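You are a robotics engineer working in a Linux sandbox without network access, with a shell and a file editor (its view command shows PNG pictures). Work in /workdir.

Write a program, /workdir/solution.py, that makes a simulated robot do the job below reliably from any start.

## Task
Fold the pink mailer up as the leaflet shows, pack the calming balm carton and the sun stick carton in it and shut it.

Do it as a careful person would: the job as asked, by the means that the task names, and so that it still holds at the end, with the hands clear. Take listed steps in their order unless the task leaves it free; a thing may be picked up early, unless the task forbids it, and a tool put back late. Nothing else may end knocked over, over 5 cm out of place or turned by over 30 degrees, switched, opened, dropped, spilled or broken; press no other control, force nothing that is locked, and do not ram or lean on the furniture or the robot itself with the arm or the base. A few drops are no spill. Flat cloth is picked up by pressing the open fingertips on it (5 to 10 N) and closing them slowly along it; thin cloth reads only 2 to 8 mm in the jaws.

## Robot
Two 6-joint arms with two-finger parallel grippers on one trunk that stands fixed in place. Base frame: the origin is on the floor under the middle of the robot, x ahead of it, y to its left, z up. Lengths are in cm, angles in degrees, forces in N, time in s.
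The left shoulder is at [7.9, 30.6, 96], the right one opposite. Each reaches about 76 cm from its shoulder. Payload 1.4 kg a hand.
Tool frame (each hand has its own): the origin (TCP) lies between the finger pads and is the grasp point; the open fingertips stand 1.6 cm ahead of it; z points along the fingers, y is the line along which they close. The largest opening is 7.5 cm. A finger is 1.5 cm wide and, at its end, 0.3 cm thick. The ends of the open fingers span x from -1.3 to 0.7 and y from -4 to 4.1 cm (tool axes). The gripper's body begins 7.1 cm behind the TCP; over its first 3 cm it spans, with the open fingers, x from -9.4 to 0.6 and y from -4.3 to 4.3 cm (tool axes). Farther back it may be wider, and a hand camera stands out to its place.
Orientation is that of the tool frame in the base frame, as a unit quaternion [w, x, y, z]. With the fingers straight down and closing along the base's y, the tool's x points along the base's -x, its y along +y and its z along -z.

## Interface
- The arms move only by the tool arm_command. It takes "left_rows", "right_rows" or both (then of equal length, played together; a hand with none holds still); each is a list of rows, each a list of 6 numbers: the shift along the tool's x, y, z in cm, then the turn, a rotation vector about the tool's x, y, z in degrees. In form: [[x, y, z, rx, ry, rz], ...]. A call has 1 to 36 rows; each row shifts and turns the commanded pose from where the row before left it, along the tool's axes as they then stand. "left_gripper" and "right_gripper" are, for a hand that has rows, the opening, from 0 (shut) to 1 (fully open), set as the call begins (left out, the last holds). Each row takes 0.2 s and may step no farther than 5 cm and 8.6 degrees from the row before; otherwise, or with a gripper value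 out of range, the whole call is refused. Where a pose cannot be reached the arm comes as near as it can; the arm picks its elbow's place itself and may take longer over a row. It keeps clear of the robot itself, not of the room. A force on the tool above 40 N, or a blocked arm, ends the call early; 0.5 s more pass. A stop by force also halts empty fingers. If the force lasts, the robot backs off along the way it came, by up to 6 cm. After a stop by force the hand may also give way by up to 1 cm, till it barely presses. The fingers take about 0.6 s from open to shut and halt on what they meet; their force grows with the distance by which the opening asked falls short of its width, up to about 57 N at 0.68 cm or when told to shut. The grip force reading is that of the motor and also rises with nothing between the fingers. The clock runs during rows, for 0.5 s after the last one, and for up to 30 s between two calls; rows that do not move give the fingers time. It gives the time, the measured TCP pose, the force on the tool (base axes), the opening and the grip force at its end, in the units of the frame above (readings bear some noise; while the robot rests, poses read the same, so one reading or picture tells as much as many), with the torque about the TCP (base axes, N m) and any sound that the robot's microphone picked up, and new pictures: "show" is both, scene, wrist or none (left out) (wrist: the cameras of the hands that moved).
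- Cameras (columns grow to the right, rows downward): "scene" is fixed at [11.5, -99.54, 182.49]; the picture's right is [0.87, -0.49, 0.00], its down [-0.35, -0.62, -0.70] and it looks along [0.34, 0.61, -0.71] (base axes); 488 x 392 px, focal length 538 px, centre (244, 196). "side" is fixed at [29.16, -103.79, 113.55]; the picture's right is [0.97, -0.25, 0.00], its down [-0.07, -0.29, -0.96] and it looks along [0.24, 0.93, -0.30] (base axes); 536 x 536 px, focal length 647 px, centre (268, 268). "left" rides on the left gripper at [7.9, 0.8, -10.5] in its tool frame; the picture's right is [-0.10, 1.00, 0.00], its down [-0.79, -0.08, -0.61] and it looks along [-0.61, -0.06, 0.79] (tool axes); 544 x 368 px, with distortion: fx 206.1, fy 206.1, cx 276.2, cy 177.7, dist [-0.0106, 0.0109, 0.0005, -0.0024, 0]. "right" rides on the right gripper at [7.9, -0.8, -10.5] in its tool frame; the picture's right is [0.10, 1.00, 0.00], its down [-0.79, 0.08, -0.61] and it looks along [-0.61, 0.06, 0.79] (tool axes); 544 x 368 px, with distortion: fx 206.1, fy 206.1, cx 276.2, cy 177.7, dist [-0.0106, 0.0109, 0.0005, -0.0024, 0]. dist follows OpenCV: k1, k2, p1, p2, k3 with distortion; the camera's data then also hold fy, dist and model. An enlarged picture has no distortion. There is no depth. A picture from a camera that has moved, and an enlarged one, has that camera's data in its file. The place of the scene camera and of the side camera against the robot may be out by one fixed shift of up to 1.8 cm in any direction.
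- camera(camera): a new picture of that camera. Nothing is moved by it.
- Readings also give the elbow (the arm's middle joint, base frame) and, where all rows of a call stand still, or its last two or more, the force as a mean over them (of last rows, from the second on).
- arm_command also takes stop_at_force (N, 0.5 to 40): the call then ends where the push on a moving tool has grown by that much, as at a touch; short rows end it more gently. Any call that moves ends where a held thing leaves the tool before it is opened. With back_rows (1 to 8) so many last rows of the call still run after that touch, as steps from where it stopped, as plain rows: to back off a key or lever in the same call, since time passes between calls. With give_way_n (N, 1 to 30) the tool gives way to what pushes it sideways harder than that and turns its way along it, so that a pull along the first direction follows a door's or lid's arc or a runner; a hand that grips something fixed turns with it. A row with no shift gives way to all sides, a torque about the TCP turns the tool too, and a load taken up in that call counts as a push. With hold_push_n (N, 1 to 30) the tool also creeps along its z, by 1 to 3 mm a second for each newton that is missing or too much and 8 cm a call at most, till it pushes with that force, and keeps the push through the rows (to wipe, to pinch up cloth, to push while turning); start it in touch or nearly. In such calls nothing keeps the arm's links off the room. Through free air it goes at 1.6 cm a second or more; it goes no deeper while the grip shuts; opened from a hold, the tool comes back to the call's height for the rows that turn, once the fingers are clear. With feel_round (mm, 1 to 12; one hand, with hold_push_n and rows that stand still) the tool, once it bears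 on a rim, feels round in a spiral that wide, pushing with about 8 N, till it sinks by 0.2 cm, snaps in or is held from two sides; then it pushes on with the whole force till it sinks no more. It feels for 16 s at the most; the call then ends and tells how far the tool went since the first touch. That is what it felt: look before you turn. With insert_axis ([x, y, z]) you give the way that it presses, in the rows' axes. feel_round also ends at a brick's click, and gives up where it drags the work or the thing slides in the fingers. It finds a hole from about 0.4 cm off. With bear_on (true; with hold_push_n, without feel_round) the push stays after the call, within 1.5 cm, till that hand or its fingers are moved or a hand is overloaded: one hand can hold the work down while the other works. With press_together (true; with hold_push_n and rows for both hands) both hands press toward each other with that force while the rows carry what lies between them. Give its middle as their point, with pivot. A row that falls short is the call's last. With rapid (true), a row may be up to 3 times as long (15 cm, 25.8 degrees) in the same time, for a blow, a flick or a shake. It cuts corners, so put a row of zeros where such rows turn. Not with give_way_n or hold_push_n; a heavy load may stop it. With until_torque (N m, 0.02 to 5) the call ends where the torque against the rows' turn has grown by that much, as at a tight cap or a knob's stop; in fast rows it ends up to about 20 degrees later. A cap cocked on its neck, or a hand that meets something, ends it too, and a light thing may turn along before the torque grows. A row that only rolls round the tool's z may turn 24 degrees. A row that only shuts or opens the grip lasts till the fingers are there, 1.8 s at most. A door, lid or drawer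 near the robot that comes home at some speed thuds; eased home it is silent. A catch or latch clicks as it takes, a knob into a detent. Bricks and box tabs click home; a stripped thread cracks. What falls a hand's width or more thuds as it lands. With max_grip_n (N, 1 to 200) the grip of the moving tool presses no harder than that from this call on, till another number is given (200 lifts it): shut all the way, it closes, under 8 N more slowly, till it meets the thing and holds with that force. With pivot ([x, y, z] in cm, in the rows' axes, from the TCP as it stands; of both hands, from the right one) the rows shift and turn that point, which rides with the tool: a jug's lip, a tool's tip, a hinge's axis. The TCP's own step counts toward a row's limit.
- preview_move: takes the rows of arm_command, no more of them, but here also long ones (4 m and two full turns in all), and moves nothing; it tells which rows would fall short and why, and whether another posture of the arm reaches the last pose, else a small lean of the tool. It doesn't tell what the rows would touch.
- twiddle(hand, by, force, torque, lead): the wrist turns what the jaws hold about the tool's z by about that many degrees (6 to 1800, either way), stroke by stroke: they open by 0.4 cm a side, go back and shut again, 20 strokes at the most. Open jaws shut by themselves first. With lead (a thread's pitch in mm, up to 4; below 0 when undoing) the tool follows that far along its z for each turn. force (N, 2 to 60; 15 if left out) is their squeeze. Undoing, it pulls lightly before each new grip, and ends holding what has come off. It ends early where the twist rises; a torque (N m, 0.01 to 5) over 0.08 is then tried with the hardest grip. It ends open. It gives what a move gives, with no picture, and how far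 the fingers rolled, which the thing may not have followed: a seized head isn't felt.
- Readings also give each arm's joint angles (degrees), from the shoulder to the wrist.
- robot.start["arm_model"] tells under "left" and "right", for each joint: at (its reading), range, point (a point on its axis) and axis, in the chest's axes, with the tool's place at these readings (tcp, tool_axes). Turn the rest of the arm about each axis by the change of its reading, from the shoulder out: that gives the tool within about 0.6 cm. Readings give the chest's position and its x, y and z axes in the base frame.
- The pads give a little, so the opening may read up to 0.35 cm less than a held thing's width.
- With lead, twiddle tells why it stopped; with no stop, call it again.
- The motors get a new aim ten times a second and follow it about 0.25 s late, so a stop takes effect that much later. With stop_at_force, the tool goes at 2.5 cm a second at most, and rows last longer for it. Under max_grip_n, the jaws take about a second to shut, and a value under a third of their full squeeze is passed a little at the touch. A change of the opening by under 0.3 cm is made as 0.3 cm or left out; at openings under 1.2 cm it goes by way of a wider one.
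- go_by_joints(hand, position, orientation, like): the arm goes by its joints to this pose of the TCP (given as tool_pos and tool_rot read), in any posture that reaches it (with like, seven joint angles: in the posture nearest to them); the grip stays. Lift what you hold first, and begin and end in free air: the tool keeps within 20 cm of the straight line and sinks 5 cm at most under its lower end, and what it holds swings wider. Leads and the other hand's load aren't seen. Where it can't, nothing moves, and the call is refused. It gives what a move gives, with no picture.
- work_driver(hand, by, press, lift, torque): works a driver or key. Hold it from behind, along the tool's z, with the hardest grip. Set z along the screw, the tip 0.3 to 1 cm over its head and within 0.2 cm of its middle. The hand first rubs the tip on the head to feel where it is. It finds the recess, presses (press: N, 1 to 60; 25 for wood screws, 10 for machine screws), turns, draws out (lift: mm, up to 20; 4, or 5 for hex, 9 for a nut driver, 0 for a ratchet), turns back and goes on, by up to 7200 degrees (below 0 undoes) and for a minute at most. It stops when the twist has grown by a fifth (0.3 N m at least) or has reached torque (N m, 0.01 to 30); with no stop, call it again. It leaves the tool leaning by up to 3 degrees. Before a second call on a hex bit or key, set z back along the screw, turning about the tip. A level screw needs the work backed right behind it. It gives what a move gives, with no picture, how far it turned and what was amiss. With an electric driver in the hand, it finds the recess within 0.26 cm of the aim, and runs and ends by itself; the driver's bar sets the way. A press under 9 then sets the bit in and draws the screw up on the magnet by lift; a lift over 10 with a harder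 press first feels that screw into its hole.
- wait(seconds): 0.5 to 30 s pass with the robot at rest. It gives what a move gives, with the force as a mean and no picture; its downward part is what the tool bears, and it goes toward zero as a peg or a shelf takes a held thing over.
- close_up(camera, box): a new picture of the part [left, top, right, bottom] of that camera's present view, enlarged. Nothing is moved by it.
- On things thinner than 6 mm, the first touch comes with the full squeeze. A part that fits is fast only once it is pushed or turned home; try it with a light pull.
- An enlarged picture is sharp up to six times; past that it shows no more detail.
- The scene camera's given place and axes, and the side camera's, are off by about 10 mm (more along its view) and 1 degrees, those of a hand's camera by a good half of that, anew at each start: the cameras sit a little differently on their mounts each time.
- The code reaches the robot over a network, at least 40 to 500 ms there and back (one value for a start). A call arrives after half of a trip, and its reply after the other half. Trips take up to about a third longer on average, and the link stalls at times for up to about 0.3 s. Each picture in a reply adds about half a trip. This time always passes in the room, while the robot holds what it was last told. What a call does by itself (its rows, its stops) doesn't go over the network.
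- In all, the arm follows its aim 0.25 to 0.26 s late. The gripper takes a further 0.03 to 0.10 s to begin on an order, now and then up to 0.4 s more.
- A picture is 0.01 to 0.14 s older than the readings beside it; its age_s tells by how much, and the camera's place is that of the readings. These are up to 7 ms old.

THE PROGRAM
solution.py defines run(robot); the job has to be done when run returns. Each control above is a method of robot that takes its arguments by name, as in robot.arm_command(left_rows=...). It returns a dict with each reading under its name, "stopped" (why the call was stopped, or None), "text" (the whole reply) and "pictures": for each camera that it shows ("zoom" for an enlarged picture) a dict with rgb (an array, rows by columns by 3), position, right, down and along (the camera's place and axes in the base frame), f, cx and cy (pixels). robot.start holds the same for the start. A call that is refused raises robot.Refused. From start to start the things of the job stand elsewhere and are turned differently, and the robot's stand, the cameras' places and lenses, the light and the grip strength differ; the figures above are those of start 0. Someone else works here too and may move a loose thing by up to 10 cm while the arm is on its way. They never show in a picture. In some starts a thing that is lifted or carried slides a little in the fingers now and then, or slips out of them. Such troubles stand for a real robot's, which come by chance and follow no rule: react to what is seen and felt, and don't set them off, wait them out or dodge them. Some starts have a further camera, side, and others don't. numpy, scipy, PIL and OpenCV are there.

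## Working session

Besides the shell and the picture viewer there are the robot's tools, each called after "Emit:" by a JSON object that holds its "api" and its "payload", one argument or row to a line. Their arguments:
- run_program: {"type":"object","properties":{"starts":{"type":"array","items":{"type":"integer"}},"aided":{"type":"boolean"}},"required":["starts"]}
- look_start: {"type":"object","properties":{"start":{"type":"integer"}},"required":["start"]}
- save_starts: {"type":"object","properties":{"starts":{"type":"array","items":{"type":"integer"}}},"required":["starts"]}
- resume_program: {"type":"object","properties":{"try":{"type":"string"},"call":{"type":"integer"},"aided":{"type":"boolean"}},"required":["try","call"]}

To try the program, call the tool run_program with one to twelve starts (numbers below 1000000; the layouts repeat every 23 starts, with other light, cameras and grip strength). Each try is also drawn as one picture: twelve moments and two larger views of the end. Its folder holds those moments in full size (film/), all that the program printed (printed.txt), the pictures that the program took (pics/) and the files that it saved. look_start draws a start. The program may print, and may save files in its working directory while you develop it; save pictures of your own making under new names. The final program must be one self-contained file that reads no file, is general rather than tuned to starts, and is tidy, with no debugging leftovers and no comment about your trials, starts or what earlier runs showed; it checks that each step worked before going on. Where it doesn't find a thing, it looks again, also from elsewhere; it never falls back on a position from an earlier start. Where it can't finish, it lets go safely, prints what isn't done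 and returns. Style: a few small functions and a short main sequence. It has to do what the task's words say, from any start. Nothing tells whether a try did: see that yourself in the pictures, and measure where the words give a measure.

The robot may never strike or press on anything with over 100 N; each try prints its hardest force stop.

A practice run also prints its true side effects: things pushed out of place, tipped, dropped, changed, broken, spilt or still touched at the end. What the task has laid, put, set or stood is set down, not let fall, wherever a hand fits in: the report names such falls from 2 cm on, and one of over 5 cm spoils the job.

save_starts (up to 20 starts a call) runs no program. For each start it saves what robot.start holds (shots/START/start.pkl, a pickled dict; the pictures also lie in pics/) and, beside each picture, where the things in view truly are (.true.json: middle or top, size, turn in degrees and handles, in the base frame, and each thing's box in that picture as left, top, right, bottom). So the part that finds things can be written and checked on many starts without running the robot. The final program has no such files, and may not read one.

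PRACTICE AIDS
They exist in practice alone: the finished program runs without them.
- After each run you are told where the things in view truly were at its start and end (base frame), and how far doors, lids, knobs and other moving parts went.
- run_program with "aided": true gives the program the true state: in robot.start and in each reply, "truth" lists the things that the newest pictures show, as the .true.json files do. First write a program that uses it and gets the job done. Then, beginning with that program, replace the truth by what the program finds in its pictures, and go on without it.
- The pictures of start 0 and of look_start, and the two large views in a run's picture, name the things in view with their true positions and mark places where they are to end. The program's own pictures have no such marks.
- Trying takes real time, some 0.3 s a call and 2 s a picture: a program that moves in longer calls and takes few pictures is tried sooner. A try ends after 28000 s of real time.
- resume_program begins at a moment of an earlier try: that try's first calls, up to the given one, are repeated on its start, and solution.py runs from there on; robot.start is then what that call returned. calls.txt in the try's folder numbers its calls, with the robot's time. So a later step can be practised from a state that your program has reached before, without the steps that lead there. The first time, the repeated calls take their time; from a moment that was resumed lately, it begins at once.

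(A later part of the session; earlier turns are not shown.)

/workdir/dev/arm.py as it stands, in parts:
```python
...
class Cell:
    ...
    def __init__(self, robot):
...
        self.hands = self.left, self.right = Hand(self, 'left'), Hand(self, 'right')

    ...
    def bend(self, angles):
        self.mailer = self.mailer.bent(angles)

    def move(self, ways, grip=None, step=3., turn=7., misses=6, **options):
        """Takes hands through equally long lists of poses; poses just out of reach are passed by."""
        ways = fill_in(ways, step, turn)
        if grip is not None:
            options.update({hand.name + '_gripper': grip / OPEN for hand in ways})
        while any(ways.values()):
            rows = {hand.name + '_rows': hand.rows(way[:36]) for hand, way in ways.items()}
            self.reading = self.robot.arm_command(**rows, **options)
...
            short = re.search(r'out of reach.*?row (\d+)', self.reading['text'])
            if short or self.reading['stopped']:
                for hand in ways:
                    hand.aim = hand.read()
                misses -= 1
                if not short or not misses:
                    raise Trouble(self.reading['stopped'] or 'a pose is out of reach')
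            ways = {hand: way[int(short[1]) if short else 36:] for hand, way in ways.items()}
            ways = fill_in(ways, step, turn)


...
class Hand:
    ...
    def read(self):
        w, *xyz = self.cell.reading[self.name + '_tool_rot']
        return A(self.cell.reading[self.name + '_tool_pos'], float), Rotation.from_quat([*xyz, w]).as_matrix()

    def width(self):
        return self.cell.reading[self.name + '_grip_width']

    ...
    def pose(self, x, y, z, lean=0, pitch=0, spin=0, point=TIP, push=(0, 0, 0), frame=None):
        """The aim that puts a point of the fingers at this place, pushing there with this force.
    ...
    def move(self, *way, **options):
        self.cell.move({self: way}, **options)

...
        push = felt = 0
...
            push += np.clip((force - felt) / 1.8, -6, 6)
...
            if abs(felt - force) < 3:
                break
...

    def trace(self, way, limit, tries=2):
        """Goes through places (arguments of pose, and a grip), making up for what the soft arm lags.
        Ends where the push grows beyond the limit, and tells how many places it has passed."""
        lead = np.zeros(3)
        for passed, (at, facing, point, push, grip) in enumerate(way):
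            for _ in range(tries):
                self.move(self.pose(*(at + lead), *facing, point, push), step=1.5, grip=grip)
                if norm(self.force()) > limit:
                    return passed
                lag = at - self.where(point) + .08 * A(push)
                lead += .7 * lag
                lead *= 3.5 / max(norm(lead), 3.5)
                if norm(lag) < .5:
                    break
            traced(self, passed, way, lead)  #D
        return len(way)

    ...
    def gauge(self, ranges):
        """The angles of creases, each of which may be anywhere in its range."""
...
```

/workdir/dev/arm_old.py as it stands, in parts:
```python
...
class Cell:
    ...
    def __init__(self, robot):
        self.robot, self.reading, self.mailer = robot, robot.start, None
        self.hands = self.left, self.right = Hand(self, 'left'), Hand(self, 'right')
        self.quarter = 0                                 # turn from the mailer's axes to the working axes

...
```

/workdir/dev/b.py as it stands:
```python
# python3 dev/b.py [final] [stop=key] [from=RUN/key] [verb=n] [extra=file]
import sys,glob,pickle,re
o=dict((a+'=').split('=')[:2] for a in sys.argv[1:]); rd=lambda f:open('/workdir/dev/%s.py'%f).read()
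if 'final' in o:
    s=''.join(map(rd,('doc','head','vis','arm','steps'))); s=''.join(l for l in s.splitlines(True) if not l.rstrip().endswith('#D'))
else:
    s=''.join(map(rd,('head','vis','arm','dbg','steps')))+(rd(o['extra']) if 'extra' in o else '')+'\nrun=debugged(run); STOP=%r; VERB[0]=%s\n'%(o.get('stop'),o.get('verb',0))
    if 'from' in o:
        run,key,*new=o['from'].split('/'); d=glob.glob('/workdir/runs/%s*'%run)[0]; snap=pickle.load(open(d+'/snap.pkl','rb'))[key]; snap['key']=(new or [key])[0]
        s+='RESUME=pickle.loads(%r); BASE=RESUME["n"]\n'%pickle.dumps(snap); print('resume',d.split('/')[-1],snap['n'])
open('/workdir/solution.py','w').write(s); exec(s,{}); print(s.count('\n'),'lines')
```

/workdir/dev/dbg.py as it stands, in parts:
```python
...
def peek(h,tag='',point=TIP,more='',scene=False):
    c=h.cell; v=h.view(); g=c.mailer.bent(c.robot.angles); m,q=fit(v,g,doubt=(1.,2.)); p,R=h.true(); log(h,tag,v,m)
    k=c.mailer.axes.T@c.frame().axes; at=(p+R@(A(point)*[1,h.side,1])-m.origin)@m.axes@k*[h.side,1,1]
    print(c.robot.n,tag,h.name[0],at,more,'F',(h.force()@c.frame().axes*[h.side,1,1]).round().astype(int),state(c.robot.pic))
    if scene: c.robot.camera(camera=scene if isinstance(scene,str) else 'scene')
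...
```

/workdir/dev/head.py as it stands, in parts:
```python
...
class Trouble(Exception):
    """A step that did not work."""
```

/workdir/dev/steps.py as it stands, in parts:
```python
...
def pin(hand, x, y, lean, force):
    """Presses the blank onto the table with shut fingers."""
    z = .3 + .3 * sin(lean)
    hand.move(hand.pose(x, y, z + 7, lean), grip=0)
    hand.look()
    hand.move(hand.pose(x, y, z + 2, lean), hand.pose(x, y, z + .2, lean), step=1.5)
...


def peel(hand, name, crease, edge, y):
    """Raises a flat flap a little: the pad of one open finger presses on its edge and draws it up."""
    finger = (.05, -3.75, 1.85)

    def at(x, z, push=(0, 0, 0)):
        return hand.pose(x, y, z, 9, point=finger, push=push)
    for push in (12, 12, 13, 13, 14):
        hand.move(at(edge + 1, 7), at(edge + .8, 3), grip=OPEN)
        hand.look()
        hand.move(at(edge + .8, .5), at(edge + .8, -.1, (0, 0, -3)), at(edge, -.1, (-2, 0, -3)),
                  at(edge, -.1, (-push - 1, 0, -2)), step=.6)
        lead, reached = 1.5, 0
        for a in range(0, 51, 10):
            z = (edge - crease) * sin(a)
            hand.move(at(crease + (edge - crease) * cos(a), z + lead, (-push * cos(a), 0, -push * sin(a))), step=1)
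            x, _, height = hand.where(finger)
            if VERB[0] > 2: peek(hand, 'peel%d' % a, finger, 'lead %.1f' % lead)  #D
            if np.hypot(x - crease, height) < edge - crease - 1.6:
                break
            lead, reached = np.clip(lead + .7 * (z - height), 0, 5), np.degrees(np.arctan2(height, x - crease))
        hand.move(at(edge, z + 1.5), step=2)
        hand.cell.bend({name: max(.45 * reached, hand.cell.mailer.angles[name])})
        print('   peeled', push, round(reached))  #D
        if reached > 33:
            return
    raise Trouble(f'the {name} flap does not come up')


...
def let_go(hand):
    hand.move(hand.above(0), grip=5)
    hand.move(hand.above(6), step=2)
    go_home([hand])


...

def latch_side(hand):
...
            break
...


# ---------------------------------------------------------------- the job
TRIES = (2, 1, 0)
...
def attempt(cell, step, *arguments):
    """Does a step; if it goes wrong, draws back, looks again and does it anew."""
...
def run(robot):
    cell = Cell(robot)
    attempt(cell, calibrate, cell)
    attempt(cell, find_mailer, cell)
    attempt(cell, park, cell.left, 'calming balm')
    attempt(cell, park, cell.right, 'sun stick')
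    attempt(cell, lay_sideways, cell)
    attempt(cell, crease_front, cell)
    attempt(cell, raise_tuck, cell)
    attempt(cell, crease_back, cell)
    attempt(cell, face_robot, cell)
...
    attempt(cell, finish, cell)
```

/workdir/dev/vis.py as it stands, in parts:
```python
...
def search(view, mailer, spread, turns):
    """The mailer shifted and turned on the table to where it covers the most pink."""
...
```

```bash
cd /workdir
python3 - <<'E'
s=open('/workdir/dev/arm.py').read()
s=s.replace("self.robot, self.reading, self.mailer = robot, robot.start, None","self.robot, self.reading, self.mailer, self.clicks = robot, robot.start, None, 0")
s=s.replace("            short = re.search(","            self.clicks += ''.join(re.findall('heard.*', self.reading['text'])).count('click')\n            short = re.search(")
s=s.replace("    def trace(self",'''    def press(self, pose, force):
        """Pushes down till this force is felt; pose gives the aim for a push."""
        push = felt = 0
        for _ in range(8):
            push += np.clip((force - felt) / 1.8, -6, 6)
            self.move(pose((0, 0, -push)), step=.7)
            felt = self.force()[2]
            if abs(felt - force) < 3:
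                break
        if VERB[0] or abs(felt - force) > 3: print('   press', round(push), round(felt))  #D

    def trace(self''')
open('/workdir/dev/arm.py','w').write(s)
s=open('/workdir/dev/steps.py').read()
a=s.index("    push = felt = 0"); b=s.index("def peel(")
s=s[:a]+"    hand.press(lambda push: hand.pose(x, y, z, lean, push=push), force)\n\n\n"+s[b:]
a=s.index('def latch_side('); b=s.index('# ---------------------------------------------------------------- the job')
s=s[:a]+'''def latch_side(hand):
    """Presses on the doubled wall with the gripper's crossbar and pinches it, till its tabs click."""
    def at(push=(0, 0, 0), y=3, z=1.1, pitch=48):
        return hand.pose(8.48, y, z, 0, pitch, point=(0, 0, 1.85), push=push)
    clicks = hand.cell.clicks
    hand.move(at(y=-1, z=2.5, pitch=28), at(z=2.6), grip=2.4, step=1)
    for force in (20, 25, 30):
        hand.move(at(z=2.6), at(z=1.6), grip=1.6, step=1)
        hand.press(at, force)
        peek(hand, 'pressed', (0, 0, 1.85), hand.width())  #D
        hand.move(hand.aim, hand.aim, grip=0, max_grip_n=10)
        peek(hand, 'pinched', (0, 0, 1.85), hand.width())  #D
        if hand.cell.clicks > clicks:
            break
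    hand.move(hand.aim, at(z=2.6), grip=3, max_grip_n=200, step=1)
    hand.move(at(y=0, z=5, pitch=40), at(y=-4, z=10, pitch=30), hand.pose(19, -2, 12, 30, 5))
    side = {hand.name + part: 90 for part in (' outer', ' top', ' inner', ' front ear', ' back ear')}
    hand.cell.bend({**side, 'back': 88})
    if hand.gauge({hand.name + ' outer': (30, 90)})[hand.name + ' outer'] < 80:
        raise Trouble('the side wall is not locked')
    let_go(hand.other)


'''+s[b:]
s=s.replace("2.5, 47","3, 47")
a=s.index("    attempt(cell, fold_ears, cell.right)"); b=s.index("    attempt(cell, finish")
s=s[:a]+'''    for hand in (cell.right, cell.left):
        attempt(cell, fold_ears, hand)
        attempt(cell, raise_side, hand)
        attempt(cell, roll_side, hand)
        attempt(cell, latch_side, hand)
'''+s[b:]
open('/workdir/dev/steps.py','w').write(s)
E
python3 dev/b.py from=056/latch_side.1 stop=finish.1 verb=1
```

```text
resume 056_start20 244
1089 lines
```

Emit:
{"api": "resume_program", "payload": {
  "try": "056_start20",
  "call": 244,
  "aided": true
}}

```text
start 20: the program ran to its end; ended at 439 s after 23 calls; force stops 0; side effects: care box front is still touched; picture: runs/057_start20/film.png
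truly, at the start (base frame, cm): pink mailer middle [55.3, 11.8, 74.1], turned 146.0 degrees; calming balm carton middle [54.3, 35.5, 74.9], turned -167.0 degrees; pink mailer inside top [55.1, 11.4, 74.3], turned 146.0 degrees; sun stick carton middle [67.6, -30.8, 74.9], turned -123.0 degrees; pink mailer right inner wall middle [39.5, 22.2, 74.1], turned to 0.0 degrees (shut 90.0, open 0.0); pink mailer right wall top middle [42.4, 20.3, 74.1], turned to 0.0 degrees (shut 90.0, open 0.0); pink mailer tuck flap middle [41.1, -9.7, 74.1], turned to -0.0 degrees (shut 90.0, open 0.0)
truly, at the end (base frame, cm): pink mailer middle [41.2, 1.3, 74.1], turned -86.0 degrees; calming balm carton middle [44.3, 47.1, 74.9], turned 90.0 degrees; pink mailer inside top [41.6, 1.4, 74.3], turned -86.0 degrees; sun stick carton middle [43.5, -46.4, 74.9], turned -90.0 degrees; pink mailer front wall middle [35.6, 1.0, 77.3], turned to 90.9 degrees (shut 90.0, open 0.0); pink mailer left front ear middle [34.9, 12.0, 77.2], turned to -0.1 degrees (shut 90.0, open 0.0); pink mailer right front ear middle [38.6, -7.4, 77.1], turned to 89.5 degrees (shut 90.0, open 0.0); pink mailer right wall top middle [42.0, -11.3, 79.5], turned to 44.6 degrees (shut 90.0, open 0.0); pink mailer back wall middle [47.2, 1.7, 77.3], turned to 82.7 degrees (shut 90.0, open 0.0); pink mailer left outer wall middle [40.4, 13.3, 74.2], turned to 0.2 degrees (shut 90.0, open 0.0); pink mailer right inner wall middle [41.8, -8.4, 80.9], turned to 61.5 degrees (shut 90.0, open 0.0); pink mailer right back ear middle [45.2, -7.0, 77.5], turned to 87.3 degrees (shut 90.0, open 0.0); pink mailer right outer wall middle [41.8, -9.4, 76.6], turned to 51.9 degrees (shut 90.0, open 0.0); pink mailer left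 wall top middle [40.2, 16.8, 74.2], turned to 0.2 degrees (shut 90.0, open 0.0); pink mailer right lid wing middle [51.6, -8.0, 84.8], turned to 0.1 degrees (shut 90.0, open 0.0); pink mailer lid middle [51.0, 2.0, 84.7], turned to -30.7 degrees (shut 90.0, open 0.0)
truly, parts that move: pink mailer right inner wall turns from 90 (shut) to 0 (open) degrees: 0 at the start, 0 to 104.5 on the way, 61.5 at the end; pink mailer right wall top turns from 90 (shut) to 0 (open) degrees: 0 at the start, 0 to 76.1 on the way, 44.6 at the end; pink mailer tuck flap turns from 90 (shut) to 0 (open) degrees: -0 at the start, -0 to -0 on the way, -0 at the end; pink mailer front wall turns from 90 (shut) to 0 (open) degrees: 91.5 at the start, 90.8 to 91.6 on the way, 90.9 at the end; pink mailer right outer wall turns from 90 (shut) to 0 (open) degrees: 75.3 at the start, 51.9 to 90.5 on the way, 51.9 at the end; pink mailer right front ear turns from 90 (shut) to 0 (open) degrees: 89.6 at the start, 89.5 to 92.6 on the way, 89.5 at the end; pink mailer right back ear turns from 90 (shut) to 0 (open) degrees: 87.2 at the start, 87.2 to 90.9 on the way, 87.3 at the end; pink mailer left front ear turns from 90 (shut) to 0 (open) degrees: -0.1 at the start, -0.1 to -0.1 on the way, -0.1 at the end
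== latch_side.1 244 t399
   press 10 18
249 pressed r [8.2 3.3 1.5] 1.46 F [ 3 -5 18] # M41.1,1.6 y-86 t0 B=83 rFE=92 rBE=91 rO=90 rW=70 rI=104
251 pinched r [8.2 3.3 1.4] 1.46 F [ 3 -6 19] 
   press 10 25
256 pressed r [8.2 2.2 1.8] 1.57 F [ 1 -6 25] # rFE=90
258 pinched r [8.2 2.2 1.8] 1.51 F [ 3 -6 24] 
   press 12 28
262 pressed r [8.2 3.2 1.3] 1.65 F [ 3 -7 28] # rI=102
264 pinched r [8.2 3.2 1.3] 1.62 F [ 4 -8 28] # rFE=93
267 latch_side r q0.66 d1.6,3 rI~90 rW~90 rO~69 # rFE=90 rBE=87 rO=52 rW=45 rI=62
   gauge rO 69(52)
TROUBLE the side wall is not locked
('attempt', 1056) ('latch_side', 1042) Trouble('the side wall is not locked')
```

```bash
cd /workdir; python3 - <<'E'
s=open('/workdir/dev/steps.py').read()
a=s.index("    for force in (20, 25, 30):"); b=s.index("    hand.move(hand.aim, at(z=2.6), grip=3")
s=s[:a]+'''    for force in (22, 27, 31):
        hand.move(at(z=2.6), step=1)
        hand.move(at(z=2.6), grip=0, max_grip_n=7)
        hand.press(at, force)
        peek(hand, 'pressed', (0, 0, 1.85), hand.width())  #D
        hand.move(hand.aim, hand.aim, grip=1.6, max_grip_n=200)
        peek(hand, 'eased', (0, 0, 1.85), hand.width())  #D
        if hand.cell.clicks > clicks:
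            break
'''+s[b:]
s=s.replace("at(z=2.6), grip=3, max_grip_n=200, step=1)","at(z=2.6), grip=3, step=1)")
open('/workdir/dev/steps.py','w').write(s)
E
python3 dev/b.py from=056/latch_side.1 stop=finish.1 verb=1
```

```text
resume 056_start20 244
1090 lines
```

Emit:
{"api": "resume_program", "payload": {
  "try": "056_start20",
  "call": 244,
  "aided": true
}}

```text
start 20: the program ran to its end; ended at 538 s after 84 calls; force stops 0; side effects: care box front is still touched; picture: runs/058_start20/film.png
truly, at the start (base frame, cm): pink mailer middle [55.3, 11.8, 74.1], turned 146.0 degrees; calming balm carton middle [54.3, 35.5, 74.9], turned -167.0 degrees; pink mailer inside top [55.1, 11.4, 74.3], turned 146.0 degrees; sun stick carton middle [67.6, -30.8, 74.9], turned -123.0 degrees; pink mailer right inner wall middle [39.5, 22.2, 74.1], turned to 0.0 degrees (shut 90.0, open 0.0); pink mailer right wall top middle [42.4, 20.3, 74.1], turned to 0.0 degrees (shut 90.0, open 0.0); pink mailer tuck flap middle [41.1, -9.7, 74.1], turned to -0.0 degrees (shut 90.0, open 0.0)
truly, at the end (base frame, cm): pink mailer middle [41.4, -1.3, 74.2], turned -90.0 degrees; calming balm carton middle [44.3, 47.1, 74.9], turned 90.0 degrees; pink mailer inside top [41.8, -1.3, 74.3], turned -90.0 degrees; sun stick carton middle [43.5, -46.4, 74.9], turned -90.0 degrees; pink mailer left outer wall middle [41.4, 7.5, 77.3], turned to 89.6 degrees (shut 90.0, open 0.0); pink mailer left inner wall middle [41.4, 6.8, 77.5], turned to 99.0 degrees (shut 90.0, open 0.0); pink mailer front wall middle [35.8, -1.3, 77.3], turned to 91.0 degrees (shut 90.0, open 0.0); pink mailer left wall top middle [41.4, 7.2, 80.5], turned to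 80.3 degrees (shut 90.0, open 0.0); pink mailer left front ear middle [38.3, 7.2, 77.2], turned to 89.5 degrees (shut 90.0, open 0.0); pink mailer right wall top middle [41.4, -9.8, 80.5], turned to 88.2 degrees (shut 90.0, open 0.0); pink mailer right outer wall middle [41.4, -10.2, 77.3], turned to 89.6 degrees (shut 90.0, open 0.0); pink mailer back wall middle [47.1, -1.3, 77.3], turned to 89.2 degrees (shut 90.0, open 0.0); pink mailer left lid wing middle [50.1, 8.7, 85.2], turned to -1.3 degrees (shut 90.0, open 0.0); pink mailer lid middle [50.0, -1.4, 85.2], turned to -30.5 degrees (shut 90.0, open 0.0); pink mailer right lid wing middle [50.0, -11.4, 85.2], turned to 0.0 degrees (shut 90.0, open 0.0); pink mailer tuck flap middle [53.4, -1.4, 92.6], turned to 19.4 degrees (shut 90.0, open 0.0)
truly, parts that move: pink mailer right inner wall turns from 90 (shut) to 0 (open) degrees: 0 at the start, 0 to 107.5 on the way, 91.2 at the end; pink mailer right wall top turns from 90 (shut) to 0 (open) degrees: 0 at the start, 0 to 88.2 on the way, 88.2 at the end; pink mailer tuck flap turns from 90 (shut) to 0 (open) degrees: -0 at the start, -0 to 19.4 on the way, 19.4 at the end; pink mailer right front ear turns from 90 (shut) to 0 (open) degrees: 89.7 at the start, 89.5 to 90.6 on the way, 89.5 at the end; pink mailer right outer wall turns from 90 (shut) to 0 (open) degrees: 88.3 at the start, 88.3 to 90.4 on the way, 89.6 at the end; pink mailer front wall turns from 90 (shut) to 0 (open) degrees: 91.3 at the start, 90.3 to 91.3 on the way, 91 at the end; pink mailer right back ear turns from 90 (shut) to 0 (open) degrees: 89.2 at the start, 89.2 to 90.2 on the way, 89.5 at the end; pink mailer left front ear turns from 90 (shut) to 0 (open) degrees: -0.1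 at the start, -0.1 to 169.2 on the way, 89.5 at the end
== latch_side.1 244 t399
   press 12 24
250 pressed r [8.5 3.4 1.4] 0.89 F [ 5 -9 24] # M41.1,1.6 y-86 t0 B=83 rBE=90 rO=90 rW=73 rI=107
  ~ 251 heard: click, click
252 eased r [8.1 3.5 1.3] 1.62 F [ 1 -5 22] # B=88 rW=83 rI=96
255 latch_side r q0.86 d1.1,0  # rW=88 rI=91
   gauge rO 87(90)
== fold_ears.2 258 t425
261 bring_to_bench r q0.81 d1.0,1  
266 held r [ 3.3 -5.6  4.6]  F [ 3 -2 10] # M41.0,-0.5 y-89 t0 
268 see_side l q0.72 d1.0,1  
   gauge B 89(88) L -31(-31) lBE -39(-36) lFE -2(-0)
271 e90 l [9.4 2.  3.3]  F [1 0 1] # lBE=86
273 e160 l [5.3 4.2 3. ]  F [ 1  0 -2] # lBE=166
276 see_side l q0.73 d0.3,1  # lBE=88
   gauge B 91(88) L -33(-31) lBE 93(88) lFE -1(-0)
279 e90 l [ 9.1 -2.5  2.8]  F [2 0 1] # lFE=83
281 e160 l [ 6.  -4.2  2.2]  F [2 4 0] # lFE=169
284 see_side l q0.67 d0.1,0  # lFE=92
   gauge B 92(88) L -33(-31) lBE 94(88) lFE 93(92)
== raise_side.2 284 t473
287 lifted l [24.8 -2.7  0.6]  F [-1  1  0] # M40.5,-1.1 y-89 t2 
290 under l [22.  -3.1  1.1]  F [4 1 0] # M40.9,-2.0 y-90 t0 lO=4 lW=5 lI=5
296 t3 l [10.8 -2.2  8. ] want [ 9.3 -1.   7.6] lead [ 0.1 -0.  -0.5] F [ 1 -1  0] # M41.1,-2.0 y-91 t0 lO=77
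297 raise_side l q0.72 d1.4,0  
== roll_side.2 297 t491
310 t8 l [ 5.3 -0.7  3.3] want [ 5.6 -1.   2.7] lead [-0.6 -0.6 -0.4] F [0 0 2] # lFE=90 lO=89 lW=98 lI=43
== latch_side.2 310 t507
   press 11 22
318 pressed l [8.7 2.7 1.7] 2.59 F [ 2 -6 22] # lW=93 lI=68
320 eased l [8.8 2.8 1.7] 2.21 F [ 5 -7 23] # lW=85 lI=80
   press 12 27
325 pressed l [9.3 2.  2. ] 1.65 F [ 5 -7 27] # M41.3,-1.4 y-90 t0 lW=73 lI=99
327 eased l [9.2 1.9 1.9] 1.65 F [ 5 -7 27] 
  !! 328 latch_side stopped in row 8 (left hand): the held thing left the tool; the commanded pose is now the measured o []
  ~ 328 heard: click, click
TROUBLE stopped in row 8 (left hand): the held thing left the tool; the commanded pose is now the measured one
('attempt', 1057) ('latch_side', 1030) ('move', 476) ('move', 380) Trouble('stopped in row 8 (left hand): the held thing left the tool; the commanded pose is now the measured one')
```

```bash
cd /workdir && ls -la . dev
```

```text
.:
total 3724
drwxr-xr-x  7 agent agent    4096 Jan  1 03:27 .
drwxr-xr-x 22 root  root     4096 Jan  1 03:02 ..
drwxr-xr-x  2 agent agent    4096 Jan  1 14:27 dev
-rw-r--r--  1 agent agent 1170116 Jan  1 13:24 m0.png
-rw-r--r--  1 agent agent  541829 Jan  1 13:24 m1.png
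-rw-r--r--  1 agent agent 1981183 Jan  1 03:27 ortho.png
drwxr-xr-x  2 agent agent    4096 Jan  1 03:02 pics
drwxr-xr-x 61 agent agent    4096 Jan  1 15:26 runs
drwxr-xr-x 28 agent agent    4096 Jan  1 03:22 shots
-rw-r--r--  1 agent agent   69951 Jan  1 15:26 solution.py
drwxr-xr-x  3 agent agent    4096 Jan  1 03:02 start0

dev:
total 332
drwxr-xr-x 2 agent agent  4096 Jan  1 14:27 .
drwxr-xr-x 7 agent agent  4096 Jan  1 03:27 ..
-rw-r--r-- 1 agent agent  1821 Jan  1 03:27 a2.py
-rw-r--r-- 1 agent agent  1211 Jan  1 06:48 a3.py
-rw-r--r-- 1 agent agent  1210 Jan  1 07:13 a4.py
-rw-r--r-- 1 agent agent  1037 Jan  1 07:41 a5.py
-rw-r--r-- 1 agent agent   592 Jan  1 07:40 a6.py
-rw-r--r-- 1 agent agent 10883 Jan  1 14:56 arm.py
-rw-r--r-- 1 agent agent  6713 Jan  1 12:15 arm_old.py
-rw-r--r-- 1 agent agent   922 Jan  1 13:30 b.py
-rw-r--r-- 1 agent agent   141 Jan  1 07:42 b.sh
-rw-r--r-- 1 agent agent  4237 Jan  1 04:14 base0.py
-rw-r--r-- 1 agent agent  5594 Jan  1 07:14 base1.py
-rw-r--r-- 1 agent agent  5571 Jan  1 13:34 dbg.py
-rw-r--r-- 1 agent agent  3655 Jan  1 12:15 dbg_old.py
-rw-r--r-- 1 agent agent   960 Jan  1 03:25 e1.py
-rw-r--r-- 1 agent agent  1046 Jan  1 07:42 e10.py
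-rw-r--r-- 1 agent agent  1269 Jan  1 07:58 e11.py
-rw-r--r-- 1 agent agent  1380 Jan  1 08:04 e12.py
-rw-r--r-- 1 agent agent  1730 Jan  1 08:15 e13.py
-rw-r--r-- 1 agent agent  1223 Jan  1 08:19 e14.py
-rw-r--r-- 1 agent agent   544 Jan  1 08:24 e15.py
-rw-r--r-- 1 agent agent   371 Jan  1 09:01 e16.py
-rw-r--r-- 1 agent agent   258 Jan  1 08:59 e17.py
-rw-r--r-- 1 agent agent   772 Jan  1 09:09 e18.py
-rw-r--r-- 1 agent agent   778 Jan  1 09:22 e19.py
-rw-r--r-- 1 agent agent  1004 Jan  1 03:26 e2.py
-rw-r--r-- 1 agent agent   222 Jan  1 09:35 e20.py
-rw-r--r-- 1 agent agent   183 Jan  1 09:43 e21.py
-rw-r--r-- 1 agent agent   228 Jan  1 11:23 e22.py
-rw-r--r-- 1 agent agent   917 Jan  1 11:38 e23.py
-rw-r--r-- 1 agent agent   627 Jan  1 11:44 e24.py
-rw-r--r-- 1 agent agent  1293 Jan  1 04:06 e3.py
-rw-r--r-- 1 agent agent  1470 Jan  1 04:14 e4.py
-rw-r--r-- 1 agent agent  1411 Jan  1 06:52 e5.py
-rw-r--r-- 1 agent agent  1475 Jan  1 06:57 e6.py
-rw-r--r-- 1 agent agent  1857 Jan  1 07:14 e7.py
-rw-r--r-- 1 agent agent   884 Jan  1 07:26 e8.py
-rw-r--r-- 1 agent agent   255 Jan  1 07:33 e9.py
-rw-r--r-- 1 agent agent   539 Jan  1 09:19 g1.py
-rw-r--r-- 1 agent agent  1080 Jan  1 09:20 g2.py
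-rw-r--r-- 1 agent agent  1273 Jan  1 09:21 g3.py
-rw-r--r-- 1 agent agent  1555 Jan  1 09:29 g4.py
-rw-r--r-- 1 agent agent  1042 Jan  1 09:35 g5.py
-rw-r--r-- 1 agent agent   459 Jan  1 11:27 g6.py
-rw-r--r-- 1 agent agent  1279 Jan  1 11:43 g7.py
-rw-r--r-- 1 agent agent  1648 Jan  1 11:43 g8.py
-rw-r--r-- 1 agent agent   325 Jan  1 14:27 g9.py
-rw-r--r-- 1 agent agent  4658 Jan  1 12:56 geo.py
-rw-r--r-- 1 agent agent   891 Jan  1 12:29 head.py
-rw-r--r-- 1 agent agent   655 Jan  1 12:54 lg.py
-rw-r--r-- 1 agent agent   800 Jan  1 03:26 mont.py
-rw-r--r-- 1 agent agent  7986 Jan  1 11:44 ops.py
-rw-r--r-- 1 agent agent 11729 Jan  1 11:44 ops_old.py
-rw-r--r-- 1 agent agent  7986 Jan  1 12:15 ops_proto.py
-rw-r--r-- 1 agent agent 20031 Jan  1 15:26 steps.py
-rw-r--r-- 1 agent agent   643 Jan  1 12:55 t.py
-rw-r--r-- 1 agent agent   755 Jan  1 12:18 t2.py
-rw-r--r-- 1 agent agent  1102 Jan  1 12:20 t3.py
-rw-r--r-- 1 agent agent 15116 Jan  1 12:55 vis.py
-rw-r--r-- 1 agent agent 11479 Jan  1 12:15 vis_old.py
-rw-r--r-- 1 agent agent   700 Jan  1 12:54 vt.py
-rw-r--r-- 1 agent agent  1122 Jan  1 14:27 x1.py
```

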